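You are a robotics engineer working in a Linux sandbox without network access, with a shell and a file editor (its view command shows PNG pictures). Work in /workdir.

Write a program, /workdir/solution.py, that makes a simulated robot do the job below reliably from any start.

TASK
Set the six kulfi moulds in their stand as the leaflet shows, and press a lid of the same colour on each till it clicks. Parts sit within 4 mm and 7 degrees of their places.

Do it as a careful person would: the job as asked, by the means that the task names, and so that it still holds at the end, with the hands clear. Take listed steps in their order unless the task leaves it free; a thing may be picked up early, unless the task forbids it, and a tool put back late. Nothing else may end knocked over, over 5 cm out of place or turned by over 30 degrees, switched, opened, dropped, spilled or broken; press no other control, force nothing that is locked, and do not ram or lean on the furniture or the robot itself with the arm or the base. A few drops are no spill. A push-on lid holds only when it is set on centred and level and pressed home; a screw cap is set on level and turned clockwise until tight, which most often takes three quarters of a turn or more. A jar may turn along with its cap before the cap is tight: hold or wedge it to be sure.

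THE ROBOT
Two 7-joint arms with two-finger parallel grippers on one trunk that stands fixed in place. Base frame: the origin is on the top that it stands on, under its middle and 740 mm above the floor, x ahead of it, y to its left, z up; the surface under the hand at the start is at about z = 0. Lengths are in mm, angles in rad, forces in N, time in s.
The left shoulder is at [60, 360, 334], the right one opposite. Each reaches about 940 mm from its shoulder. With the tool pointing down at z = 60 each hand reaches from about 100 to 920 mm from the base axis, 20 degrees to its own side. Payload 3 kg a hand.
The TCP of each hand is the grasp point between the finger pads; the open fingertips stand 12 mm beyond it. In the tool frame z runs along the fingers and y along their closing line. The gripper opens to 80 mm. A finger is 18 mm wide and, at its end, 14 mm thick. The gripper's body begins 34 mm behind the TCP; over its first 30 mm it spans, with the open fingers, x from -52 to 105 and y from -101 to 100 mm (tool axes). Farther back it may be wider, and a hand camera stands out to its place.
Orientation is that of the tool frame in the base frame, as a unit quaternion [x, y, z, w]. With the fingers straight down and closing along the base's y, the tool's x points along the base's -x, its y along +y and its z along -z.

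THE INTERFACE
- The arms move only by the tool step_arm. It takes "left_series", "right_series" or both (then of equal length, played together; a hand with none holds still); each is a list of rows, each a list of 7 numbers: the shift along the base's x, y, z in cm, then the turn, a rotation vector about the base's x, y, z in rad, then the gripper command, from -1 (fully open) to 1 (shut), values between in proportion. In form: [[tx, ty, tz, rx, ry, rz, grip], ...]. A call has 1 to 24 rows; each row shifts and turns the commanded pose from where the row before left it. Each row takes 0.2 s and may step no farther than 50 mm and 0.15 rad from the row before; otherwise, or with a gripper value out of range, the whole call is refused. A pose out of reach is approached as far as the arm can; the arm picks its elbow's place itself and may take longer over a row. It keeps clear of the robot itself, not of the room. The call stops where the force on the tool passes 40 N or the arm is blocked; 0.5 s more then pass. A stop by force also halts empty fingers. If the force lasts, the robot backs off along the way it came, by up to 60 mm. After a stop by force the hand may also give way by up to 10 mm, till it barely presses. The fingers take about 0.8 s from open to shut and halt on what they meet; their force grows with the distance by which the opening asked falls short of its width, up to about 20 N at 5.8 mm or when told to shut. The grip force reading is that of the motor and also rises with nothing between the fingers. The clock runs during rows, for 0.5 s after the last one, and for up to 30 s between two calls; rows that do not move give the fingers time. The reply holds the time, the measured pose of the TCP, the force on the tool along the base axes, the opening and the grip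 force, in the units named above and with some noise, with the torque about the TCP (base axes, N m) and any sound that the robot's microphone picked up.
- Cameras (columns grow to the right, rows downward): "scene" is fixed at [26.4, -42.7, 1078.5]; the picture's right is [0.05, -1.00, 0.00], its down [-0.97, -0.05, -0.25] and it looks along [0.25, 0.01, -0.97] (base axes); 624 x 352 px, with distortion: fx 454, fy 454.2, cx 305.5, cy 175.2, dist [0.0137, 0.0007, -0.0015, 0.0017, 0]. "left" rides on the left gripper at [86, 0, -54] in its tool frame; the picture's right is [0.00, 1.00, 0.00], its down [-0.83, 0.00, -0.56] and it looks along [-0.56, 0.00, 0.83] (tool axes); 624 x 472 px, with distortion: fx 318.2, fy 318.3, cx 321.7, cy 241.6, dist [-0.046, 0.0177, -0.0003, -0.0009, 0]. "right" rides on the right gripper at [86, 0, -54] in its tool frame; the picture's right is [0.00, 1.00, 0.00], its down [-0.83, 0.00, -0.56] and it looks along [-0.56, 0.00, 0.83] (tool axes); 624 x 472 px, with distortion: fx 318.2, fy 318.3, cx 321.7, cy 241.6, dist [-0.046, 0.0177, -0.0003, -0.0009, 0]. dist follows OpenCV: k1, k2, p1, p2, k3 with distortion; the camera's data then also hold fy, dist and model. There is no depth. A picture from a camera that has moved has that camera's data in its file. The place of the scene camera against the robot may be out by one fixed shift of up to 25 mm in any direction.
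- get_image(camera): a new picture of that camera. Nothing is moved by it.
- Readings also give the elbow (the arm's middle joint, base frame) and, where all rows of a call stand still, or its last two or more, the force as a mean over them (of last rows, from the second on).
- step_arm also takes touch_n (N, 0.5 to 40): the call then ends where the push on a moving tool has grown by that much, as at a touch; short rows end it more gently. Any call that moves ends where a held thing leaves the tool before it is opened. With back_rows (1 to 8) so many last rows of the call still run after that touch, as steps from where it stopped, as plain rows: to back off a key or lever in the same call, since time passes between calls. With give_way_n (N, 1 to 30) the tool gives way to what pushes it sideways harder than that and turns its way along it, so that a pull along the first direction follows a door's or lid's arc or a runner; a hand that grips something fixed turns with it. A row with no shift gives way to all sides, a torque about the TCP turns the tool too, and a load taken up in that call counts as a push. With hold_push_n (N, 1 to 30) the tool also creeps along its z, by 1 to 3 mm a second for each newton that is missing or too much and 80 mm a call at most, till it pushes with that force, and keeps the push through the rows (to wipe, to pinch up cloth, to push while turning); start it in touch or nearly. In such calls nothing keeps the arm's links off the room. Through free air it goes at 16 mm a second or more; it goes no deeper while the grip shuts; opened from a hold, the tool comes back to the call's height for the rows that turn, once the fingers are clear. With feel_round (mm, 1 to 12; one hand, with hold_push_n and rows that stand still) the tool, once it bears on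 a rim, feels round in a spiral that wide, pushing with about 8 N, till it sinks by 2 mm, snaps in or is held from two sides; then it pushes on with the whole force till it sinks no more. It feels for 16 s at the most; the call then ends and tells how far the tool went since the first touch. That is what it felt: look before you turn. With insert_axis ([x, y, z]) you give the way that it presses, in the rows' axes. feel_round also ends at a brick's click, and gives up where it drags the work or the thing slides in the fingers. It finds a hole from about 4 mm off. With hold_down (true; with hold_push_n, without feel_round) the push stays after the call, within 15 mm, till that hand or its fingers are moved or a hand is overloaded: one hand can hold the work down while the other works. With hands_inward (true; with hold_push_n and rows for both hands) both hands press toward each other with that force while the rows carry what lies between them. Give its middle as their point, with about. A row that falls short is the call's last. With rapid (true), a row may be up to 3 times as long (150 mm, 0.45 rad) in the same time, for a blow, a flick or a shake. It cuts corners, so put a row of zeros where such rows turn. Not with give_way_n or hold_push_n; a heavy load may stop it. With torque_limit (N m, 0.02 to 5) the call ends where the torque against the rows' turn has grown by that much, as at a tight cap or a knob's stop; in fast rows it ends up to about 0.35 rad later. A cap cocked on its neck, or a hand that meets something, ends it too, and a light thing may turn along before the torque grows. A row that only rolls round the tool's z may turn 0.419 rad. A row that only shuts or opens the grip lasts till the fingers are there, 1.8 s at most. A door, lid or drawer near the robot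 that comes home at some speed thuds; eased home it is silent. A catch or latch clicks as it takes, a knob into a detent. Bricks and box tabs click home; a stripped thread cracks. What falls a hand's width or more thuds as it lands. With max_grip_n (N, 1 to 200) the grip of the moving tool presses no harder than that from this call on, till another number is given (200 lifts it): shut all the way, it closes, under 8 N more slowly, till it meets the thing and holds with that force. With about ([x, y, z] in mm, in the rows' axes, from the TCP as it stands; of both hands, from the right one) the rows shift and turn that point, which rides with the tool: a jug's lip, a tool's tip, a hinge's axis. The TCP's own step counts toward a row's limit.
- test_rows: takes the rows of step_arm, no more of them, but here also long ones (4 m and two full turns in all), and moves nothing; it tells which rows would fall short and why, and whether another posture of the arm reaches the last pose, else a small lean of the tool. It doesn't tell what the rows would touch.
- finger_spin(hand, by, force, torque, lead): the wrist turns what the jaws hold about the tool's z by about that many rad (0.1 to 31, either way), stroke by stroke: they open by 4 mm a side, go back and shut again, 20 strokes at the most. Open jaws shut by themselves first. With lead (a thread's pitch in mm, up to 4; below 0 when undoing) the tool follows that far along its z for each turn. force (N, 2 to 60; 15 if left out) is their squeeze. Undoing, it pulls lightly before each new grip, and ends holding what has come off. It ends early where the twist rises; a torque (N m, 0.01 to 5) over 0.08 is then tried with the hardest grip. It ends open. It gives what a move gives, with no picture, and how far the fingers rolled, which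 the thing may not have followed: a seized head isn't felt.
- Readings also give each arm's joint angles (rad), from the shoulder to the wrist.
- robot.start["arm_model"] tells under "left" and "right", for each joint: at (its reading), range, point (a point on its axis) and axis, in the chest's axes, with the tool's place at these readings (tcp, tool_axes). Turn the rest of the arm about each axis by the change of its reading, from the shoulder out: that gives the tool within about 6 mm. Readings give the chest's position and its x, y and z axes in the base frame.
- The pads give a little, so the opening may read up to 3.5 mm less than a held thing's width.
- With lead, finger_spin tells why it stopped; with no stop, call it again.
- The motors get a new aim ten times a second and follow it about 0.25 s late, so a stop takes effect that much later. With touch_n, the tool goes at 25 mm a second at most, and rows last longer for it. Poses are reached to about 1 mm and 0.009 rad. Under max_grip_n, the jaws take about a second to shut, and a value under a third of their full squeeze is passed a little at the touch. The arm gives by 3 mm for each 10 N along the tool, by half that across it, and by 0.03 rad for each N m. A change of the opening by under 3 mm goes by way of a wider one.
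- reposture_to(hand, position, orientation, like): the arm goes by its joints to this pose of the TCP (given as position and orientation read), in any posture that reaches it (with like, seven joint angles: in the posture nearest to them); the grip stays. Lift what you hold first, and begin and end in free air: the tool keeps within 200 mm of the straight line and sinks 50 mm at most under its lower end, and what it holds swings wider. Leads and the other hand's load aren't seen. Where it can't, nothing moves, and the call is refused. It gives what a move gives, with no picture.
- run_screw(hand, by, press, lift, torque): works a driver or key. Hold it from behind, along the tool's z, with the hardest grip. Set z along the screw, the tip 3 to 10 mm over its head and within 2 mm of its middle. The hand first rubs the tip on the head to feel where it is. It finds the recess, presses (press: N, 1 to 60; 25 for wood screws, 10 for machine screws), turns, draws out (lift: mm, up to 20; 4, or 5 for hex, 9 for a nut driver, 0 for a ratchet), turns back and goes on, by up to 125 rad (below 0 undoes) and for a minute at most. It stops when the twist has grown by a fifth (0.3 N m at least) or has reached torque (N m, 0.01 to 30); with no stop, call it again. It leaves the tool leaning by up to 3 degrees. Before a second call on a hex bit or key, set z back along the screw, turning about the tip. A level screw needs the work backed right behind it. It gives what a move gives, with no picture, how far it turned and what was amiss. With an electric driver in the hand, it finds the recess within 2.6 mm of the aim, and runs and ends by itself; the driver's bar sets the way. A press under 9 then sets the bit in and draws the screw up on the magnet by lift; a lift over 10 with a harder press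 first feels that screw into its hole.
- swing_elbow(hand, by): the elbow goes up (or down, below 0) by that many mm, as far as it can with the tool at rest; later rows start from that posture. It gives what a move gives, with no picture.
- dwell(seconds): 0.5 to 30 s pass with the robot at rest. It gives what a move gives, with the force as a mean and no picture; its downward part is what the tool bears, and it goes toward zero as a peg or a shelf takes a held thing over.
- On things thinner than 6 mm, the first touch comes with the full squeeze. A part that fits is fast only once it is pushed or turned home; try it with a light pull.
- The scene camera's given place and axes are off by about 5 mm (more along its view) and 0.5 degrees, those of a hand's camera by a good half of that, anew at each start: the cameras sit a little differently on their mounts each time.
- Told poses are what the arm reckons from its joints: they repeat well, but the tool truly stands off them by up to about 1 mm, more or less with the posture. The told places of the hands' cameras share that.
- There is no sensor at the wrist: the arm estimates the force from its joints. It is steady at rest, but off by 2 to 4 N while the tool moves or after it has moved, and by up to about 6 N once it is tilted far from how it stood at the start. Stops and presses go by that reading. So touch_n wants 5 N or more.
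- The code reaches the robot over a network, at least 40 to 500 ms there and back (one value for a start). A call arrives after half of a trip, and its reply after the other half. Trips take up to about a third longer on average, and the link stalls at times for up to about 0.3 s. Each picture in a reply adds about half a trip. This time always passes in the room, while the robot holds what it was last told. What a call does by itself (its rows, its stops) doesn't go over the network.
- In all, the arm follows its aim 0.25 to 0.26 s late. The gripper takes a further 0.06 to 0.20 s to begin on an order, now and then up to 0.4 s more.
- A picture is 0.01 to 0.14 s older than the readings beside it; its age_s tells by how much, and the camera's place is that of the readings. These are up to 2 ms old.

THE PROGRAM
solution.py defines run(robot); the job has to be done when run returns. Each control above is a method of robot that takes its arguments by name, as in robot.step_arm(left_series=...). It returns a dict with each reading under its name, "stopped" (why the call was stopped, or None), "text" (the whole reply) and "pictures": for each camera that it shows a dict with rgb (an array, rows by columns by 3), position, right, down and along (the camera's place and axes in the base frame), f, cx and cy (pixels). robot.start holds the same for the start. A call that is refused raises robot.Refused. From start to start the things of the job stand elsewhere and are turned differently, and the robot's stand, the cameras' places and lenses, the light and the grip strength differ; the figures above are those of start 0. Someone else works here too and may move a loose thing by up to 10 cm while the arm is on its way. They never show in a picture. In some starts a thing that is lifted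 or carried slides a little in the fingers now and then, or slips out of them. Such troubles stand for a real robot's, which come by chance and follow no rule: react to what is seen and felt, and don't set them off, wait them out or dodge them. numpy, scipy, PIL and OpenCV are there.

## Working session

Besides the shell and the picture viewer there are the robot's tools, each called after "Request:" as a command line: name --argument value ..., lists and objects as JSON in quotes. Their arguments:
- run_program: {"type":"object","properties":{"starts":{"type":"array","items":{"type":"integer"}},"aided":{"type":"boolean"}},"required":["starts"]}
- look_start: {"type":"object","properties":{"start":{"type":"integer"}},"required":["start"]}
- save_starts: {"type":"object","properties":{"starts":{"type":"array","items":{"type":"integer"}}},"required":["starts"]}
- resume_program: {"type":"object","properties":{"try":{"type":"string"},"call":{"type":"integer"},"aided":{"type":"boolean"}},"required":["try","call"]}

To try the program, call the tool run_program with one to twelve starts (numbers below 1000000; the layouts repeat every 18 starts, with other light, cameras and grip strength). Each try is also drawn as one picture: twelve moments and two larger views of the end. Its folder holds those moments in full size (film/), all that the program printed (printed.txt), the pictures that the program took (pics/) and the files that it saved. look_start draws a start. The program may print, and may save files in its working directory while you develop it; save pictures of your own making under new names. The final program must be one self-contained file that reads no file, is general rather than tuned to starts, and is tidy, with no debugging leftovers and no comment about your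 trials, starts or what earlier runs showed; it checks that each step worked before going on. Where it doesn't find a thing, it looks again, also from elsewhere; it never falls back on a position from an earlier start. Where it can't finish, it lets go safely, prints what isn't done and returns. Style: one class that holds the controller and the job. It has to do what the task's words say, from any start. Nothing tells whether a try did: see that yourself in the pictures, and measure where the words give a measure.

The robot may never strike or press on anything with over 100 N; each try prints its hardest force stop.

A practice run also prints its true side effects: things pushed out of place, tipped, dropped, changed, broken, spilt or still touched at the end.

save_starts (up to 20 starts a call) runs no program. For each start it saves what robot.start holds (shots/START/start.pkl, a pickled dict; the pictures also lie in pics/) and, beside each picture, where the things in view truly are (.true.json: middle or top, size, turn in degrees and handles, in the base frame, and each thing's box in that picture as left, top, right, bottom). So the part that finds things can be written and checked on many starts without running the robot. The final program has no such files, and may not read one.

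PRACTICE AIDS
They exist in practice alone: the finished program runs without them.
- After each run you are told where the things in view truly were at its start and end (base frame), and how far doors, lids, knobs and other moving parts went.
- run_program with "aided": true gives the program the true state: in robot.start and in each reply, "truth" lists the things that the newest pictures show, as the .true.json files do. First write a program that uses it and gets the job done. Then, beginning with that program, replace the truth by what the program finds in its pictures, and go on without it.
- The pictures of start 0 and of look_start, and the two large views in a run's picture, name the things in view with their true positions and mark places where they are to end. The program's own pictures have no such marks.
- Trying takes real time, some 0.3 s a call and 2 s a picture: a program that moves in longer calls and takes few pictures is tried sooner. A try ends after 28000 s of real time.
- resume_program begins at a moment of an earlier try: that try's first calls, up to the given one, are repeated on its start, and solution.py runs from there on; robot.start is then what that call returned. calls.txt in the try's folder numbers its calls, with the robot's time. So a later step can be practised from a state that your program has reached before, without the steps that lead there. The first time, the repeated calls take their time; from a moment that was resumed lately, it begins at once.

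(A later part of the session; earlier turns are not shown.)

Request:
run_program --starts '[2,4,5,7,8,9,10,11,12,13]' --aided true

```text
start 2: the program ran to its end; ended at 541 s after 291 calls; force stops 0; side effects: none; picture: runs/011_start2/film.png
truly, at the start (base frame, mm): kulfi stand middle [365.0, -44.0, 23.0], turned -85.0 degrees; yellow kulfi mould middle [388.0, 252.0, 43.0], turned -127.0 degrees; green kulfi mould middle [498.0, 334.0, 39.0], turned 55.0 degrees; pink kulfi mould middle [204.0, 5.0, 39.0], turned -76.0 degrees; pink kulfi mould middle [320.0, 146.0, 43.0], turned -89.0 degrees; green kulfi mould middle [499.0, 207.0, 39.0], turned 88.0 degrees; yellow kulfi mould middle [318.0, 304.0, 43.0], turned 90.0 degrees; yellow mould lid middle [388.0, -420.0, 12.0], turned 14.0 degrees; green mould lid middle [311.0, -378.0, 12.0], turned 75.0 degrees; pink mould lid middle [521.0, -314.0, 8.0], turned 168.0 degrees; pink mould lid middle [409.0, -228.0, 12.0], turned 107.0 degrees; green mould lid middle [212.0, -354.0, 8.0], turned 166.0 degrees; yellow mould lid middle [195.0, -139.0, 8.0], turned 8.0 degrees; kulfi leaflet middle [652.0, -40.0, 133.0], turned -93.0 degrees; small grey tray middle [360.0, -325.0, 7.0], turned -90.0 degrees; stone mortar middle [700.0, -490.0, 45.0], turned -90.0 degrees
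truly, at the end (base frame, mm): kulfi stand middle [365.0, -44.0, 23.0], turned -85.0 degrees; yellow kulfi mould middle [394.0, 32.0, 46.0], turned -141.0 degrees; green kulfi mould middle [329.0, -47.0, 46.0], turned 21.0 degrees; pink kulfi mould middle [407.0, -112.0, 46.0], turned -80.0 degrees; pink kulfi mould middle [323.0, 25.0, 46.0], turned -91.0 degrees; green kulfi mould middle [400.0, -39.0, 46.0], turned 60.0 degrees; yellow kulfi mould middle [336.0, -119.0, 46.0], turned -30.0 degrees; yellow mould lid middle [336.0, -119.0, 82.0], turned 154.0 degrees; green mould lid middle [400.0, -39.0, 82.0], turned 138.0 degrees; pink mould lid middle [323.0, 25.0, 82.0], turned 173.0 degrees; pink mould lid middle [407.0, -112.0, 82.0], turned 62.0 degrees; green mould lid middle [329.0, -47.0, 82.0], turned -55.0 degrees; yellow mould lid middle [394.0, 32.0, 82.0], turned 47.0 degrees; red checked cloth middle [301.0, 520.0, 24.0], its own corners [[383.0, 523.0, 1.0], [331.0, 423.0, 1.0], [215.0, 407.0, 18.0], [347.0, 566.0, 1.0]], 21% lying open; yellow dishcloth middle [490.0, 506.0, 18.0], its own corners [[447.0, 516.0, 6.0], [490.0, 431.0, 1.0], [544.0, 539.0, 6.0], [499.0, 619.0, 2.0]], 25% lying open; small grey tray middle [360.0, -325.0, 7.0], turned -90.0 degrees
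At the mould of the front middle hole: the green mould isn't where it was.
All six moulds are in the stand with their lids on.
real 853 {'step_arm': 539.5, 'get_image': 148.42, 'test_rows': 71.29, 'reposture_to': 6.63} cpu 71 views 78

start 4: the program ran to its end; ended at 549 s after 315 calls; force stops 0; side effects: none; picture: runs/011_start4/film.png
truly, at the start (base frame, mm): kulfi stand middle [392.0, -102.0, 23.0], turned -87.0 degrees; yellow kulfi mould middle [319.0, 175.0, 43.0], turned 90.0 degrees; green kulfi mould middle [435.0, 364.0, 39.0], turned -179.0 degrees; pink kulfi mould middle [494.0, 287.0, 39.0], turned -7.0 degrees; pink kulfi mould middle [213.0, 134.0, 39.0], turned -90.0 degrees; green kulfi mould middle [408.0, 190.0, 43.0], turned -108.0 degrees; yellow kulfi mould middle [227.0, 288.0, 39.0], turned 7.0 degrees; yellow mould lid middle [582.0, -477.0, 8.0], turned 114.0 degrees; green mould lid middle [361.0, -471.0, 12.0], turned 172.0 degrees; pink mould lid middle [231.0, -251.0, 8.0], turned -39.0 degrees; pink mould lid middle [392.0, -318.0, 12.0], turned 156.0 degrees; green mould lid middle [228.0, -377.0, 8.0], turned 114.0 degrees; yellow mould lid middle [220.0, -96.0, 8.0], turned 23.0 degrees; kulfi leaflet middle [620.0, -142.0, 133.0], turned -94.0 degrees; yellow dishcloth middle [490.0, 456.0, 18.0], its own corners [[447.0, 466.0, 6.0], [490.0, 381.0, 1.0], [544.0, 489.0, 6.0], [499.0, 569.0, 2.0]], 25% lying open; small grey tray middle [360.0, -375.0, 7.0], turned -90.0 degrees
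truly, at the end (base frame, mm): kulfi stand middle [392.0, -102.0, 23.0], turned -87.0 degrees; yellow kulfi mould middle [425.0, -28.0, 46.0], turned -176.0 degrees; green kulfi mould middle [357.0, -104.0, 46.0], turned 53.0 degrees; pink kulfi mould middle [353.0, -32.0, 46.0], turned -31.0 degrees; pink kulfi mould middle [431.0, -172.0, 46.0], turned -5.0 degrees; green kulfi mould middle [428.0, -100.0, 46.0], turned 161.0 degrees; yellow kulfi mould middle [361.0, -176.0, 46.0], turned -144.0 degrees; yellow mould lid middle [361.0, -176.0, 82.0], turned -164.0 degrees; green mould lid middle [357.0, -104.0, 82.0], turned -48.0 degrees; pink mould lid middle [353.0, -32.0, 82.0], turned -73.0 degrees; pink mould lid middle [431.0, -172.0, 82.0], turned 172.0 degrees; green mould lid middle [428.0, -100.0, 82.0], turned -111.0 degrees; yellow mould lid middle [425.0, -28.0, 82.0], turned -12.0 degrees; red checked cloth middle [301.0, 470.0, 24.0], its own corners [[383.0, 473.0, 1.0], [331.0, 373.0, 1.0], [215.0, 357.0, 18.0], [347.0, 516.0, 1.0]], 21% lying open; yellow dishcloth middle [490.0, 456.0, 18.0], its own corners [[447.0, 466.0, 6.0], [490.0, 381.0, 1.0], [544.0, 489.0, 6.0], [499.0, 569.0, 2.0]], 25% lying open; small grey tray middle [360.0, -375.0, 7.0], turned -90.0 degrees
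At the lid of the back left hole: the yellow lid isn't where it was.
At the lid of the front right hole: the right hand didn't arrive: stopped in row 6 (right hand): the force on the tool changed by as much as was asked; the commanded pose now lies on the row's line, as far along as the tool got.
All six moulds are in the stand with their lids on.
real 897 {'step_arm': 523.03, 'get_image': 151.97, 'test_rows': 86.59, 'reposture_to': 7.53} cpu 106 views 87

start 5: the program ran to its end; ended at 833 s after 467 calls; force stops 2, the hardest at 40 N; side effects: none; picture: runs/011_start5/film.png
truly, at the start (base frame, mm): kulfi stand middle [374.0, -117.0, 23.0], turned -87.0 degrees; yellow kulfi mould middle [247.0, -14.0, 39.0], turned 155.0 degrees; green kulfi mould middle [388.0, 154.0, 43.0], turned -136.0 degrees; pink kulfi mould middle [213.0, 104.0, 39.0], turned -12.0 degrees; pink kulfi mould middle [503.0, 236.0, 39.0], turned -109.0 degrees; green kulfi mould middle [222.0, 195.0, 39.0], turned -24.0 degrees; yellow kulfi mould middle [319.0, 254.0, 43.0], turned 90.0 degrees; yellow mould lid middle [419.0, -312.0, 12.0], turned -180.0 degrees; green mould lid middle [212.0, -226.0, 8.0], turned -162.0 degrees; pink mould lid middle [588.0, -435.0, 8.0], turned 73.0 degrees; pink mould lid middle [213.0, -512.0, 8.0], turned 156.0 degrees; green mould lid middle [215.0, -319.0, 8.0], turned 103.0 degrees; yellow mould lid middle [312.0, -423.0, 12.0], turned -105.0 degrees; kulfi leaflet middle [635.0, -88.0, 133.0], turned -84.0 degrees; small grey tray middle [360.0, -375.0, 7.0], turned -90.0 degrees; stone mortar middle [700.0, -540.0, 45.0], turned -90.0 degrees
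truly, at the end (base frame, mm): kulfi stand middle [374.0, -117.0, 23.0], turned -87.0 degrees; yellow kulfi mould middle [407.0, -44.0, 46.0], turned -153.0 degrees; green kulfi mould middle [410.0, -114.0, 46.0], turned -161.0 degrees; pink kulfi mould middle [413.0, -186.0, 46.0], turned 47.0 degrees; pink kulfi mould middle [335.0, -48.0, 46.0], turned -133.0 degrees; green kulfi mould middle [338.0, -118.0, 46.0], turned 176.0 degrees; yellow kulfi mould middle [341.0, -189.0, 46.0], turned -34.0 degrees; yellow mould lid middle [407.0, -44.0, 82.0], turned 51.0 degrees; green mould lid middle [410.0, -114.0, 82.0], turned 154.0 degrees; pink mould lid middle [413.0, -186.0, 82.0], turned 176.0 degrees; pink mould lid middle [213.0, -512.0, 8.0], turned 156.0 degrees; green mould lid middle [215.0, -319.0, 8.0], turned 103.0 degrees; yellow mould lid middle [346.0, 247.0, 27.0], turned -19.0 degrees; red checked cloth middle [301.0, 470.0, 24.0], its own corners [[383.0, 473.0, 1.0], [331.0, 373.0, 1.0], [215.0, 357.0, 18.0], [347.0, 516.0, 1.0]], 21% lying open; yellow dishcloth middle [490.0, 456.0, 18.0], its own corners [[447.0, 466.0, 6.0], [490.0, 381.0, 1.0], [544.0, 489.0, 6.0], [499.0, 569.0, 2.0]], 25% lying open; teal t-shirt middle [370.0, -668.0, 32.0], its own corners (two of the hem, then the upper outer ends) [[365.0, -589.0, 1.0], [373.0, -661.0, 1.0], [271.0, -717.0, 1.0], [447.0, -613.0, 1.0]], the middle of its top edge [347.0, -752.0, 5.0], 20% lying open
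At the mould of the back middle hole: the green mould isn't where it was.
At the lid of the back right hole: the right hand didn't arrive: stopped in row 5 (right hand): the force on the tool passed its limit at 40 N (the readings are from after the stop); the commanded pose is now the measured one.
At the lid of the back left hole: the yellow mould isn't seen to sit in its place.
At the lid of the front right hole: the left hand didn't arrive: stopped in row 5 (left hand): the force on the tool passed its limit at 40 N (the readings are from after the stop); the commanded pose is now the measured one.
At the lid of the front right hole: the left hand didn't arrive: stopped in row 6 (left hand): the force on the tool changed by as much as was asked; the commanded pose now lies on the row's line, as far along as the tool got.
At the lid of the front right hole: the left hand didn't arrive: stopped in row 6 (left hand): the force on the tool changed by as much as was asked; the commanded pose now lies on the row's line, as far along as the tool got.
At the lid of the front right hole: the left hand didn't arrive: stopped in row 6 (left hand): the force on the tool changed by as much as was asked; the commanded pose now lies on the row's line, as far along as the tool got.
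At the lid of the front right hole: the yellow lid isn't where it was.
At the lid of the front right hole: the left hand didn't arrive: stopped in row 5 (left hand): the force on the tool changed by as much as was asked; the commanded pose now lies on the row's line, as far along as the tool got.
At the lid of the front right hole: the yellow lid isn't where it was.
Not done: the lid of the front right hole, the lid of the front middle hole, the lid of the front left hole.
real 1374 {'step_arm': 694.56, 'get_image': 220.45, 'test_rows': 193.75, 'reposture_to': 2.53} cpu 243 views 139

start 7: the program ran to its end; ended at 524 s after 318 calls; force stops 0; side effects: none; picture: runs/011_start7/film.png
truly, at the start (base frame, mm): kulfi stand middle [264.0, 11.0, 23.0], turned 172.0 degrees; yellow kulfi mould middle [219.0, 276.0, 39.0], turned 18.0 degrees; green kulfi mould middle [401.0, 354.0, 43.0], turned 90.0 degrees; pink kulfi mould middle [319.0, 196.0, 43.0], turned 90.0 degrees; pink kulfi mould middle [502.0, 335.0, 39.0], turned 71.0 degrees; green kulfi mould middle [451.0, -2.0, 39.0], turned -72.0 degrees; yellow kulfi mould middle [381.0, 269.0, 43.0], turned -112.0 degrees; yellow mould lid middle [354.0, -370.0, 12.0], turned -51.0 degrees; green mould lid middle [216.0, -404.0, 8.0], turned 105.0 degrees; pink mould lid middle [619.0, -237.0, 8.0], turned -99.0 degrees; pink mould lid middle [519.0, -366.0, 8.0], turned 101.0 degrees; green mould lid middle [364.0, -123.0, 8.0], turned -176.0 degrees; yellow mould lid middle [343.0, -280.0, 12.0], turned 117.0 degrees; kulfi leaflet middle [608.0, 43.0, 133.0], turned -89.0 degrees; small grey tray middle [360.0, -275.0, 7.0], turned -90.0 degrees; small black tray middle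 [360.0, 275.0, 7.0], turned -90.0 degrees
truly, at the end (base frame, mm): kulfi stand middle [264.0, 11.0, 23.0], turned 172.0 degrees; yellow kulfi mould middle [198.0, 56.0, 46.0], turned 49.0 degrees; green kulfi mould middle [259.0, -23.0, 46.0], turned 48.0 degrees; pink kulfi mould middle [340.0, 38.0, 46.0], turned 111.0 degrees; pink kulfi mould middle [188.0, -13.0, 46.0], turned 49.0 degrees; green kulfi mould middle [268.0, 47.0, 46.0], turned -100.0 degrees; yellow kulfi mould middle [330.0, -34.0, 46.0], turned 102.0 degrees; yellow mould lid middle [330.0, -34.0, 82.0], turned 68.0 degrees; green mould lid middle [259.0, -23.0, 82.0], turned -138.0 degrees; pink mould lid middle [340.0, 38.0, 82.0], turned 25.0 degrees; pink mould lid middle [188.0, -13.0, 82.0], turned 141.0 degrees; green mould lid middle [268.0, 47.0, 82.0], turned 126.0 degrees; yellow mould lid middle [198.0, 56.0, 82.0], turned 129.0 degrees; teal t-shirt middle [370.0, -568.0, 32.0], its own corners (two of the hem, then the upper outer ends) [[365.0, -489.0, 1.0], [373.0, -561.0, 1.0], [271.0, -617.0, 1.0], [447.0, -513.0, 1.0]], the middle of its top edge [347.0, -652.0, 5.0], 20% lying open; red checked cloth middle [301.0, 570.0, 24.0], its own corners [[383.0, 573.0, 1.0], [331.0, 473.0, 1.0], [215.0, 457.0, 18.0], [347.0, 616.0, 1.0]], 21% lying open; yellow dishcloth middle [490.0, 556.0, 18.0], its own corners [[447.0, 566.0, 6.0], [489.0, 481.0, 1.0], [544.0, 589.0, 6.0], [499.0, 669.0, 2.0]], 25% lying open
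At the lid of the back middle hole: the green lid isn't where it was.
All six moulds are in the stand with their lids on.
real 863 {'step_arm': 538.41, 'get_image': 144.5, 'test_rows': 68.88, 'reposture_to': 7.55} cpu 80 views 81

start 8: the program ran to its end; ended at 430 s after 266 calls; force stops 0; side effects: none; picture: runs/011_start8/film.png
truly, at the start (base frame, mm): kulfi stand middle [387.0, -6.0, 23.0], turned -84.0 degrees; yellow kulfi mould middle [384.0, 303.0, 43.0], turned 65.0 degrees; green kulfi mould middle [215.0, 133.0, 39.0], turned -41.0 degrees; pink kulfi mould middle [210.0, 15.0, 39.0], turned 105.0 degrees; pink kulfi mould middle [223.0, 391.0, 39.0], turned -109.0 degrees; green kulfi mould middle [358.0, 198.0, 43.0], turned -156.0 degrees; yellow kulfi mould middle [502.0, 399.0, 39.0], turned -43.0 degrees; yellow mould lid middle [519.0, -464.0, 8.0], turned -118.0 degrees; green mould lid middle [362.0, -342.0, 12.0], turned -147.0 degrees; pink mould lid middle [234.0, -253.0, 8.0], turned 166.0 degrees; pink mould lid middle [236.0, -352.0, 8.0], turned 58.0 degrees; green mould lid middle [281.0, -431.0, 8.0], turned 175.0 degrees; yellow mould lid middle [541.0, -318.0, 8.0], turned -127.0 degrees; kulfi leaflet middle [644.0, 44.0, 133.0], turned -87.0 degrees; stone mortar middle [700.0, -440.0, 45.0], turned -90.0 degrees; small grey tray middle [360.0, -275.0, 7.0], turned -90.0 degrees
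truly, at the end (base frame, mm): kulfi stand middle [387.0, -6.0, 23.0], turned -84.0 degrees; yellow kulfi mould middle [415.0, 70.0, 46.0], turned -5.0 degrees; green kulfi mould middle [351.0, -12.0, 46.0], turned 167.0 degrees; pink kulfi mould middle [431.0, -73.0, 46.0], turned 135.0 degrees; pink kulfi mould middle [343.0, 61.0, 46.0], turned 95.0 degrees; green kulfi mould middle [423.0, -2.0, 46.0], turned 178.0 degrees; yellow kulfi mould middle [358.0, -82.0, 46.0], turned 1.0 degrees; yellow mould lid middle [358.0, -82.0, 82.0], turned 45.0 degrees; green mould lid middle [423.0, -2.0, 82.0], turned -142.0 degrees; pink mould lid middle [431.0, -73.0, 82.0], turned 124.0 degrees; pink mould lid middle [343.0, 61.0, 82.0], turned -155.0 degrees; green mould lid middle [351.0, -12.0, 82.0], turned -85.0 degrees; yellow mould lid middle [415.0, 70.0, 82.0], turned -67.0 degrees; teal t-shirt middle [370.0, -568.0, 32.0], its own corners (two of the hem, then the upper outer ends) [[365.0, -489.0, 1.0], [373.0, -561.0, 1.0], [271.0, -617.0, 1.0], [447.0, -513.0, 1.0]], the middle of its top edge [347.0, -652.0, 5.0], 20% lying open; red checked cloth middle [301.0, 570.0, 24.0], its own corners [[383.0, 573.0, 1.0], [331.0, 473.0, 1.0], [215.0, 457.0, 18.0], [347.0, 616.0, 1.0]], 21% lying open; yellow dishcloth middle [490.0, 556.0, 18.0], its own corners [[447.0, 566.0, 6.0], [489.0, 481.0, 1.0], [544.0, 589.0, 6.0], [499.0, 669.0, 2.0]], 25% lying open
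All six moulds are in the stand with their lids on.
real 726 {'step_arm': 484.45, 'get_image': 123.01, 'test_rows': 45.54, 'reposture_to': 7.6} cpu 51 views 68

start 9: the program ran to its end; ended at 513 s after 291 calls; force stops 0; side effects: none; picture: runs/011_start9/film.png
truly, at the start (base frame, mm): kulfi stand middle [257.0, 108.0, 23.0], turned -80.0 degrees; yellow kulfi mould middle [486.0, 24.0, 39.0], turned -66.0 degrees; green kulfi mould middle [225.0, 474.0, 39.0], turned -35.0 degrees; pink kulfi mould middle [416.0, 179.0, 39.0], turned -7.0 degrees; pink kulfi mould middle [435.0, 410.0, 43.0], turned 93.0 degrees; green kulfi mould middle [363.0, 391.0, 43.0], turned 31.0 degrees; yellow kulfi mould middle [348.0, 486.0, 43.0], turned 93.0 degrees; yellow mould lid middle [549.0, -354.0, 8.0], turned 77.0 degrees; green mould lid middle [217.0, -189.0, 8.0], turned -76.0 degrees; pink mould lid middle [567.0, -239.0, 8.0], turned 125.0 degrees; pink mould lid middle [413.0, -84.0, 12.0], turned -55.0 degrees; green mould lid middle [237.0, -102.0, 8.0], turned -11.0 degrees; yellow mould lid middle [215.0, -325.0, 8.0], turned 10.0 degrees; kulfi leaflet middle [641.0, 103.0, 133.0], turned -93.0 degrees; small grey tray middle [360.0, -175.0, 7.0], turned -90.0 degrees; stone mortar middle [700.0, -340.0, 45.0], turned -90.0 degrees
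truly, at the end (base frame, mm): kulfi stand middle [257.0, 108.0, 23.0], turned -80.0 degrees; yellow kulfi mould middle [281.0, 185.0, 46.0], turned 31.0 degrees; green kulfi mould middle [221.0, 102.0, 46.0], turned -67.0 degrees; pink kulfi mould middle [305.0, 43.0, 46.0], turned -30.0 degrees; pink kulfi mould middle [208.0, 172.0, 46.0], turned 51.0 degrees; green kulfi mould middle [292.0, 115.0, 46.0], turned -96.0 degrees; yellow kulfi mould middle [234.0, 31.0, 46.0], turned 10.0 degrees; yellow mould lid middle [234.0, 31.0, 82.0], turned 143.0 degrees; green mould lid middle [221.0, 102.0, 82.0], turned 35.0 degrees; pink mould lid middle [208.0, 172.0, 82.0], turned 130.0 degrees; pink mould lid middle [305.0, 43.0, 82.0], turned 3.0 degrees; green mould lid middle [292.0, 115.0, 82.0], turned 64.0 degrees; yellow mould lid middle [281.0, 185.0, 82.0], turned -21.0 degrees; teal t-shirt middle [369.0, -468.0, 32.0], its own corners (two of the hem, then the upper outer ends) [[365.0, -389.0, 1.0], [373.0, -461.0, 1.0], [271.0, -517.0, 1.0], [446.0, -413.0, 1.0]], the middle of its top edge [347.0, -552.0, 5.0], 20% lying open; small black tray middle [393.0, 408.0, 7.0], turned -87.0 degrees; lid middle [690.0, -490.0, 126.0], turned -90.0 degrees
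All six moulds are in the stand with their lids on.
real 791 {'step_arm': 524.18, 'get_image': 132.43, 'test_rows': 58.74, 'reposture_to': 4.33} cpu 57 views 71

start 10: the program ran to its end; ended at 405 s after 261 calls; force stops 0; side effects: none; picture: runs/011_start10/film.png
truly, at the start (base frame, mm): kulfi stand middle [254.0, -127.0, 23.0], turned 161.0 degrees; yellow kulfi mould middle [319.0, 175.0, 43.0], turned 90.0 degrees; green kulfi mould middle [400.0, 106.0, 43.0], turned -148.0 degrees; pink kulfi mould middle [501.0, 169.0, 39.0], turned -175.0 degrees; pink kulfi mould middle [222.0, 243.0, 39.0], turned 68.0 degrees; green kulfi mould middle [226.0, 125.0, 39.0], turned 18.0 degrees; yellow kulfi mould middle [319.0, 254.0, 43.0], turned 90.0 degrees; yellow mould lid middle [438.0, -143.0, 8.0], turned -95.0 degrees; green mould lid middle [477.0, -259.0, 8.0], turned 89.0 degrees; pink mould lid middle [357.0, -427.0, 12.0], turned -40.0 degrees; pink mould lid middle [579.0, -435.0, 8.0], turned -155.0 degrees; green mould lid middle [222.0, -285.0, 8.0], turned -46.0 degrees; yellow mould lid middle [317.0, -290.0, 12.0], turned 104.0 degrees; kulfi leaflet middle [638.0, -118.0, 133.0], turned -83.0 degrees; small grey tray middle [360.0, -375.0, 7.0], turned -90.0 degrees; small black tray middle [360.0, 175.0, 7.0], turned -90.0 degrees
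truly, at the end (base frame, mm): kulfi stand middle [254.0, -127.0, 23.0], turned 161.0 degrees; yellow kulfi mould middle [197.0, -70.0, 46.0], turned -2.0 degrees; green kulfi mould middle [242.0, -160.0, 46.0], turned 162.0 degrees; pink kulfi mould middle [174.0, -138.0, 46.0], turned 148.0 degrees; pink kulfi mould middle [332.0, -116.0, 46.0], turned -40.0 degrees; green kulfi mould middle [266.0, -93.0, 46.0], turned -38.0 degrees; yellow kulfi mould middle [310.0, -183.0, 46.0], turned -15.0 degrees; yellow mould lid middle [310.0, -183.0, 82.0], turned -90.0 degrees; green mould lid middle [242.0, -160.0, 82.0], turned 105.0 degrees; pink mould lid middle [332.0, -116.0, 82.0], turned -8.0 degrees; pink mould lid middle [174.0, -138.0, 82.0], turned -42.0 degrees; green mould lid middle [266.0, -93.0, 82.0], turned 38.0 degrees; yellow mould lid middle [197.0, -70.0, 82.0], turned 179.0 degrees; red checked cloth middle [301.0, 470.0, 24.0], its own corners [[383.0, 473.0, 1.0], [331.0, 373.0, 1.0], [215.0, 357.0, 18.0], [347.0, 516.0, 1.0]], 21% lying open; yellow dishcloth middle [490.0, 456.0, 18.0], its own corners [[447.0, 466.0, 6.0], [490.0, 381.0, 1.0], [544.0, 489.0, 6.0], [499.0, 569.0, 2.0]], 25% lying open; small grey tray middle [360.0, -375.0, 7.0], turned -90.0 degrees
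All six moulds are in the stand with their lids on.
real 660 {'step_arm': 425.63, 'get_image': 116.48, 'test_rows': 46.53, 'reposture_to': 2.98} cpu 51 views 68

start 11: the program ran to its end; ended at 586 s after 299 calls; force stops 0; side effects: none; picture: runs/011_start11/film.png
truly, at the start (base frame, mm): kulfi stand middle [354.0, -63.0, 23.0], turned 27.0 degrees; yellow kulfi mould middle [217.0, 241.0, 39.0], turned 29.0 degrees; green kulfi mould middle [501.0, 296.0, 39.0], turned -119.0 degrees; pink kulfi mould middle [319.0, 146.0, 43.0], turned 90.0 degrees; pink kulfi mould middle [401.0, 300.0, 43.0], turned 158.0 degrees; green kulfi mould middle [401.0, 146.0, 43.0], turned 90.0 degrees; yellow kulfi mould middle [382.0, 215.0, 43.0], turned -136.0 degrees; yellow mould lid middle [353.0, -328.0, 12.0], turned 1.0 degrees; green mould lid middle [318.0, -243.0, 12.0], turned 90.0 degrees; pink mould lid middle [494.0, -326.0, 8.0], turned 146.0 degrees; pink mould lid middle [403.0, -243.0, 12.0], turned 90.0 degrees; green mould lid middle [217.0, -340.0, 8.0], turned -154.0 degrees; yellow mould lid middle [354.0, -480.0, 8.0], turned -99.0 degrees; kulfi leaflet middle [641.0, -6.0, 133.0], turned -84.0 degrees; small grey tray middle [360.0, -325.0, 7.0], turned -90.0 degrees; stone mortar middle [700.0, -490.0, 45.0], turned -90.0 degrees
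truly, at the end (base frame, mm): kulfi stand middle [354.0, -63.0, 23.0], turned 27.0 degrees; yellow kulfi mould middle [274.0, -63.0, 46.0], turned -124.0 degrees; green kulfi mould middle [337.0, -31.0, 46.0], turned -114.0 degrees; pink kulfi mould middle [305.0, -129.0, 46.0], turned 7.0 degrees; pink kulfi mould middle [401.0, 1.0, 46.0], turned 152.0 degrees; green kulfi mould middle [369.0, -96.0, 46.0], turned -176.0 degrees; yellow kulfi mould middle [435.0, -62.0, 46.0], turned -26.0 degrees; yellow mould lid middle [435.0, -62.0, 82.0], turned -21.0 degrees; green mould lid middle [369.0, -96.0, 82.0], turned -169.0 degrees; pink mould lid middle [401.0, 1.0, 82.0], turned 127.0 degrees; pink mould lid middle [305.0, -129.0, 82.0], turned -166.0 degrees; green mould lid middle [337.0, -31.0, 82.0], turned -84.0 degrees; yellow mould lid middle [274.0, -63.0, 82.0], turned -116.0 degrees; red checked cloth middle [301.0, 520.0, 24.0], its own corners [[383.0, 523.0, 1.0], [331.0, 423.0, 1.0], [215.0, 407.0, 18.0], [347.0, 566.0, 1.0]], 21% lying open; yellow dishcloth middle [490.0, 506.0, 18.0], its own corners [[447.0, 516.0, 6.0], [490.0, 431.0, 1.0], [544.0, 539.0, 6.0], [499.0, 619.0, 2.0]], 25% lying open; small grey tray middle [360.0, -325.0, 7.0], turned -90.0 degrees
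At the lid of the front right hole: the yellow lid isn't where it was.
All six moulds are in the stand with their lids on.
real 902 {'step_arm': 549.04, 'get_image': 158.69, 'test_rows': 85.5, 'reposture_to': 5.13} cpu 83 views 78

start 12: the program ran to its end; ended at 433 s after 264 calls; force stops 0; side effects: none; picture: runs/011_start12/film.png
truly, at the start (base frame, mm): kulfi stand middle [388.0, 6.0, 23.0], turned -82.0 degrees; yellow kulfi mould middle [319.0, 275.0, 43.0], turned 90.0 degrees; green kulfi mould middle [401.0, 354.0, 43.0], turned 90.0 degrees; pink kulfi mould middle [371.0, 205.0, 43.0], turned 138.0 degrees; pink kulfi mould middle [226.0, 248.0, 39.0], turned -104.0 degrees; green kulfi mould middle [220.0, 141.0, 39.0], turned -130.0 degrees; yellow kulfi mould middle [501.0, 377.0, 39.0], turned -134.0 degrees; yellow mould lid middle [242.0, -358.0, 8.0], turned -128.0 degrees; green mould lid middle [372.0, -179.0, 12.0], turned -146.0 degrees; pink mould lid middle [210.0, -255.0, 8.0], turned 47.0 degrees; pink mould lid middle [208.0, -89.0, 8.0], turned 130.0 degrees; green mould lid middle [523.0, -386.0, 8.0], turned 42.0 degrees; yellow mould lid middle [356.0, -288.0, 12.0], turned -33.0 degrees; kulfi leaflet middle [633.0, -102.0, 133.0], turned -89.0 degrees; small grey tray middle [360.0, -275.0, 7.0], turned -90.0 degrees; stone mortar middle [700.0, -440.0, 45.0], turned -90.0 degrees
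truly, at the end (base frame, mm): kulfi stand middle [388.0, 7.0, 23.0], turned -82.0 degrees; yellow kulfi mould middle [415.0, 83.0, 46.0], turned -169.0 degrees; green kulfi mould middle [351.0, 2.0, 46.0], turned 60.0 degrees; pink kulfi mould middle [432.0, -59.0, 46.0], turned 130.0 degrees; pink kulfi mould middle [343.0, 74.0, 46.0], turned 90.0 degrees; green kulfi mould middle [424.0, 11.0, 46.0], turned -33.0 degrees; yellow kulfi mould middle [360.0, -69.0, 46.0], turned -99.0 degrees; yellow mould lid middle [360.0, -69.0, 82.0], turned 14.0 degrees; green mould lid middle [424.0, 11.0, 82.0], turned 179.0 degrees; pink mould lid middle [343.0, 74.0, 82.0], turned 143.0 degrees; pink mould lid middle [432.0, -59.0, 82.0], turned 150.0 degrees; green mould lid middle [351.0, 2.0, 82.0], turned 43.0 degrees; yellow mould lid middle [415.0, 83.0, 82.0], turned 9.0 degrees; teal t-shirt middle [369.0, -568.0, 32.0], its own corners (two of the hem, then the upper outer ends) [[365.0, -489.0, 1.0], [373.0, -561.0, 1.0], [271.0, -617.0, 1.0], [446.0, -513.0, 1.0]], the middle of its top edge [347.0, -652.0, 5.0], 20% lying open; red checked cloth middle [302.0, 570.0, 24.0], its own corners [[383.0, 573.0, 1.0], [331.0, 473.0, 1.0], [215.0, 457.0, 18.0], [347.0, 616.0, 1.0]], 21% lying open; yellow dishcloth middle [490.0, 556.0, 18.0], its own corners [[447.0, 566.0, 6.0], [490.0, 481.0, 1.0], [544.0, 589.0, 6.0], [499.0, 669.0, 2.0]], 25% lying open
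All six moulds are in the stand with their lids on.
real 711 {'step_arm': 468.3, 'get_image': 114.05, 'test_rows': 53.0, 'reposture_to': 6.33} cpu 57 views 68

start 13: the program ran to its end; ended at 649 s after 352 calls; force stops 0; side effects: kulfi lid is still touched; picture: runs/011_start13/film.png
truly, at the start (base frame, mm): kulfi stand middle [358.0, -7.0, 23.0], turned -95.0 degrees; yellow kulfi mould middle [181.0, 77.0, 39.0], turned 110.0 degrees; green kulfi mould middle [401.0, 354.0, 43.0], turned 90.0 degrees; pink kulfi mould middle [316.0, 221.0, 43.0], turned -149.0 degrees; pink kulfi mould middle [401.0, 275.0, 43.0], turned 90.0 degrees; green kulfi mould middle [504.0, 326.0, 39.0], turned 28.0 degrees; yellow mould lid middle [567.0, -428.0, 8.0], turned 104.0 degrees; green mould lid middle [214.0, -145.0, 8.0], turned 57.0 degrees; pink mould lid middle [228.0, -319.0, 8.0], turned -101.0 degrees; pink mould lid middle [413.0, -183.0, 12.0], turned 139.0 degrees; green mould lid middle [234.0, -412.0, 8.0], turned 34.0 degrees; yellow mould lid middle [366.0, -270.0, 12.0], turned 118.0 degrees; kulfi leaflet middle [660.0, -9.0, 133.0], turned -88.0 degrees; stone mortar middle [700.0, -440.0, 45.0], turned -90.0 degrees; small grey tray middle [360.0, -275.0, 7.0], turned -90.0 degrees; lid middle [690.0, -590.0, 126.0], turned -90.0 degrees
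truly, at the end (base frame, mm): kulfi stand middle [358.0, -7.0, 23.0], turned -95.0 degrees; yellow kulfi mould middle [401.0, 62.0, 46.0], turned 179.0 degrees; green kulfi mould middle [322.0, -2.0, 46.0], turned -44.0 degrees; pink kulfi mould middle [388.0, -81.0, 46.0], turned -143.0 degrees; pink kulfi mould middle [328.0, 69.0, 46.0], turned 53.0 degrees; green kulfi mould middle [394.0, -9.0, 46.0], turned -69.0 degrees; yellow kulfi mould middle [316.0, -74.0, 46.0], turned 86.0 degrees; yellow mould lid middle [316.0, -74.0, 82.0], turned 148.0 degrees; green mould lid middle [394.0, -9.0, 82.0], turned -11.0 degrees; pink mould lid middle [228.0, -319.0, 8.0], turned -101.0 degrees; pink mould lid middle [388.0, -81.0, 82.0], turned 79.0 degrees; green mould lid middle [390.0, -420.0, 342.0], turned 10.0 degrees; yellow mould lid middle [401.0, 62.0, 82.0], turned 150.0 degrees; teal t-shirt middle [369.0, -568.0, 32.0], its own corners (two of the hem, then the upper outer ends) [[365.0, -489.0, 1.0], [373.0, -561.0, 1.0], [271.0, -617.0, 1.0], [446.0, -513.0, 1.0]], the middle of its top edge [347.0, -652.0, 5.0], 20% lying open; red checked cloth middle [302.0, 570.0, 24.0], its own corners [[383.0, 573.0, 1.0], [331.0, 473.0, 1.0], [215.0, 457.0, 18.0], [347.0, 616.0, 1.0]], 21% lying open; yellow dishcloth middle [490.0, 556.0, 18.0], its own corners [[447.0, 566.0, 6.0], [490.0, 481.0, 1.0], [544.0, 589.0, 6.0], [499.0, 669.0, 2.0]], 25% lying open
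At the lid of the front middle hole: there is no room to put the green lid down.
At the lid of the front middle hole: there is no room to put the green lid down.
At the lid of the front middle hole: there is no room to put the green lid down.
At the lid of the front middle hole: there is no room to put the green lid down.
At the lid of the front middle hole: there is no room to put the green lid down.
At the lid of the front middle hole: there is no room to put the green lid down.
At the lid of the front middle hole: there is no room to put the green lid down.
Not done: the lid of the front middle hole, the lid of the front left hole.
real 1162 {'step_arm': 727.32, 'get_image': 192.34, 'test_rows': 47.95, 'reposture_to': 3.09} cpu 172 views 109
```

```bash
cd /workdir && grep -n "stopped in\|thud\|====" runs/011_start5/log.txt | cut -c1-230 | sed -n 7,40p; echo; grep -n -B8 -A3 "stopped in row 6" runs/011_start4/log.txt | cut -c1-200 | tail -24
```

```text
184:[ 191.0] send right 12 {'touch_n': 7} [406.7  -41.9   73.     1.6    0.01  -0.  ] F [-0.7, -0.2, 2.3] gap 43.7  stopped in row 12 (right hand): the force on the tool changed by as much as was asked; the commanded pose now lies
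190:[ 194.1] ==== step (3, 'mould')
208:[ 220.4] send left 12 {'touch_n': 7} [ 340.4  -190.8    73.1    -2.49    0.35    0.01] F [-0.7, -2.6, 1.3] gap 43.7  stopped in row 12 (left hand): the force on the tool changed by as much as was asked; the commanded pose now 
214:[ 223.0] ==== step (4, 'mould')
231:[ 247.8] send left 12 {'touch_n': 7} [ 337.9  -118.9    73.3    -3.67    0.5     0.01] F [-1.8, -0.4, 1.0] gap 43.7  stopped in row 12 (left hand): the force on the tool changed by as much as was asked; the commanded pose now 
237:[ 250.4] ==== step (5, 'mould')
254:[ 276.0] send left 11 {'touch_n': 7} [334.5  -46.9   72.5   -0.8    0.    -0.01] F [-1.6, -0.3, 0.3] gap 44.2  stopped in row 11 (left hand): the force on the tool changed by as much as was asked; the commanded pose now lies o
260:[ 278.6] ==== step (0, 'lid')
266:[ 293.6] send right 7 {'touch_n': 9} [ 589.8  -433.5    54.2     0.69   -0.01   -0.02] F [0.3, -0.1, 0.7] gap 67.8  stopped in row 5 (right hand): the force on the tool passed its limit at 40 N (the readings are from after the
333:[ 319.2] ==== step (0, 'lid')
355:[ 363.6] send right 11 {'touch_n': 14} [ 412.9 -187.2   88.9    0.8    0.    -0. ] F [-1.6, -0.5, 4.5] gap 49.6 snap stopped in row 10 (right hand): the force on the tool changed by as much as was asked; the commanded pose now
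362:[ 366.2] ==== step (1, 'lid')
388:[ 399.6] send left 12 {'touch_n': 14} [ 409.9  -115.1    88.8    -0.76    0.      0.  ] F [-1.0, -0.5, 0.7] gap 49.6 snap stopped in row 12 (left hand): the force on the tool changed by as much as was asked; the commanded pose
395:[ 402.5] ==== step (2, 'lid')
484:[ 457.1] ==== step (2, 'lid')
497:[ 496.9] send right 11 {'touch_n': 14} [410.4  -46.2   97.6   -0.65   0.2   -0.02] F [-1.0, 0.8, 1.9] gap 49.0 snap stopped in row 10 (right hand): the force on the tool changed by as much as was asked; the commanded pose now 
504:[ 499.3] ==== step (3, 'lid')
510:[ 513.1] send left 6 {'touch_n': 9} [345.2  270.2   30.9   -0.35   0.2   -0.  ] F [-0.9, -2.2, 1.7] gap 68.6  stopped in row 5 (left hand): the force on the tool passed its limit at 40 N (the readings are from after the stop);
535:[ 534.9] ==== step (3, 'lid')
540:[ 561.1] send left 7 {'touch_n': 9} [342.2  266.8   32.7    0.18   0.35  -0.  ] F [-1.0, -0.9, 1.6] gap 68.6  stopped in row 6 (left hand): the force on the tool changed by as much as was asked; the commanded pose now lies on 
609:[ 584.9] ==== step (3, 'lid')
614:[ 609.0] send left 6 {'touch_n': 9} [341.3  260.7   35.4    0.17   0.2    0.07] F [-0.6, -2.0, 2.2] gap 68.3  stopped in row 6 (left hand): the force on the tool changed by as much as was asked; the commanded pose now lies on 
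641:[ 634.4] ==== step (3, 'lid')
646:[ 664.5] send left 7 {'touch_n': 9} [345.2  259.3   30.8    0.52   0.2    0.  ] F [-0.6, -1.7, 2.5] gap 68.6  stopped in row 6 (left hand): the force on the tool changed by as much as was asked; the commanded pose now lies on 
674:[ 689.9] ==== step (3, 'lid')
703:[ 741.6] ==== step (3, 'lid')
708:[ 775.0] send left 6 {'touch_n': 9} [336.9  252.    32.6   -3.14  -0.2   -0.  ] F [-0.4, 0.1, 2.2] gap 67.5  stopped in row 5 (left hand): the force on the tool changed by as much as was asked; the commanded pose now lies on t
777:[ 803.2] ==== step (3, 'lid')

300-[ 376.7]     truth yellow kulfi mould [425.0, -28.0, 46.0] [7.0, 85.0] tilt 0
301-[ 376.7]     truth yellow mould lid [425.0, -28.0, 82.0] [74.0, 91.0] tilt 0
302-[ 376.7]     sight_seated lid yellow [425.42 -28.54  91.07]  sup 0.87 score 0.87 seen 1.00
303-[ 376.7] ==== step (3, 'lid')
304-[ 385.3] send right 23 {} [ 579.6  -477.7   119.6     1.74    0.     -0.  ] F [-0.7, -0.5, -0.6] gap 68.3  
305-[ 385.3] look 64 right
306-[ 385.3]     truth yellow mould lid [582.0, -477.0, 8.0] [0.0, 17.0] tilt 0
307-[ 385.3]     sight lid yellow [ 581.86 -476.95   16.7 ]  sup 0.84 score 0.84 seen 1.00
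308:[ 390.2] send right 7 {'touch_n': 9} [ 581.5  -476.9    29.1     1.75    0.     -0.  ] F [0.5, 1.4, 0.4] gap 68.3  stopped in row 6 (right hand): the force on the tool changed by as much as was as
309-[ 391.2] send left 1 {} [390.4  419.5  349.8   -0.01   0.6    0.  ] F [1.5, 0.9, -0.4] gap 74.6  
310-[ 392.2] send right 1 {} [ 581.3  -476.8    29.6     1.75    0.01    0.  ] F [0.8, 2.8, 1.1] gap 78.5  
311-[ 394.3] send right 7 {} [ 581.4  -476.7   174.3     1.74   -0.01    0.  ] F [2.2, 0.0, 0.1] gap 78.5  
```

```bash
cd /workdir && n=$(grep -n "==== step (4, 'lid')" runs/011_start13/log.txt | head -1 | cut -d: -f1); sed -n "$n,+32p" runs/011_start13/log.txt | cut -c1-260
```

```text
[ 380.7] ==== step (4, 'lid')
[ 384.5] send right 9 {} [ 234.6  -412.9   120.1     0.52    0.65    0.  ] F [0.7, -0.3, 0.0] gap 68.0  
[ 384.5] look 59 right
[ 384.5]     truth green mould lid [234.0, -412.0, 8.0] [0.0, 17.0] tilt 0
[ 384.5]     sight lid green [ 233.99 -411.96   15.73]  sup 0.51 score 0.51 seen 1.00
[ 389.8] send right 7 {'touch_n': 9} [ 234.3  -411.9    16.6     0.52    0.65    0.  ] F [0.0, -0.6, 0.3] gap 68.0  
[ 389.8] look 60 right
[ 389.8]     truth green mould lid [234.0, -412.0, 8.0] [0.0, 17.0] tilt 0
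[ 389.8]     sight lid green [ 233.83 -411.48   16.66]  sup 0.56 score 0.56 seen 1.00
[ 391.7] send right 1 {} [ 234.3  -411.8    16.5     0.53    0.65    0.  ] F [-0.1, -0.5, -0.8] gap 50.7  
[ 393.6] send right 6 {} [ 234.   -411.8   120.3     0.53    0.65    0.  ] F [1.6, -1.1, -0.6] gap 50.7  
[ 397.4] send right 14 {} [288.6   31.5  125.2    2.33   0.65  -0.01] F [-1.1, -0.4, -1.4] gap 50.7  
[ 397.4] look 61 right
[ 397.4]     truth green mould lid [289.0, 31.0, 117.0] [109.0, 126.0] tilt 0
[ 400.2] send left 1 {} [390.4 419.6 349.4   0.    0.6  -0. ] F [0.5, -0.7, -2.8] gap 70.8  
[ 401.4] send right 3 {} [289.    30.9  174.9    2.33   0.65  -0.  ] F [0.5, 1.5, -0.2] gap 50.7  
[ 405.9] send right 18 {} [ 389.1 -419.8  350.3    0.     0.6    0. ] F [-0.7, -1.4, -0.6] gap 50.7  
[ 407.4] send left 4 {} [450.   399.5  350.3    0.     0.25   0.  ] F [0.7, 1.1, -0.1] gap 70.8  
[ 407.4] look 62 left
[ 410.0] send left 8 {} [419.2  130.7  349.8   -0.     0.15   0.  ] F [0.6, 0.0, -1.3] gap 70.8  
[ 410.0] look 63 left
[ 411.9] send left 5 {} [370.7 209.7 350.   -0.    0.6  -0. ] F [1.0, -0.6, -1.0] gap 70.8  
[ 411.9] look 64 left
[ 414.3] send left 7 {} [359.8 450.2 350.8  -0.    0.6   0. ] F [0.1, -0.1, -2.0] gap 70.8  
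[ 414.3] look 65 left
[ 415.6] send left 2 {} [389.2 419.9 348.8  -0.    0.6   0. ] F [0.9, 0.0, -2.5] gap 70.8  
[ 417.1] send right 4 {} [ 450.   -400.    350.1    -0.      0.25   -0.  ] F [0.4, -1.4, -0.2] gap 50.7  
[ 417.1] look 66 right
[ 417.1]     truth green mould lid [453.0, -400.0, 343.0] [324.0, 361.0] tilt 23
[ 419.6] send right 8 {} [ 419.5  -129.4   349.7    -0.      0.15    0.  ] F [0.4, -0.4, -1.4] gap 50.7  
[ 419.6] look 67 right
[ 419.6]     truth green mould lid [423.0, -129.0, 342.0] [322.0, 363.0] tilt 29
[ 421.6] send right 5 {} [ 369.6  -210.5   350.8     0.      0.59   -0.  ] F [2.0, -2.5, -0.7] gap 50.7  
```

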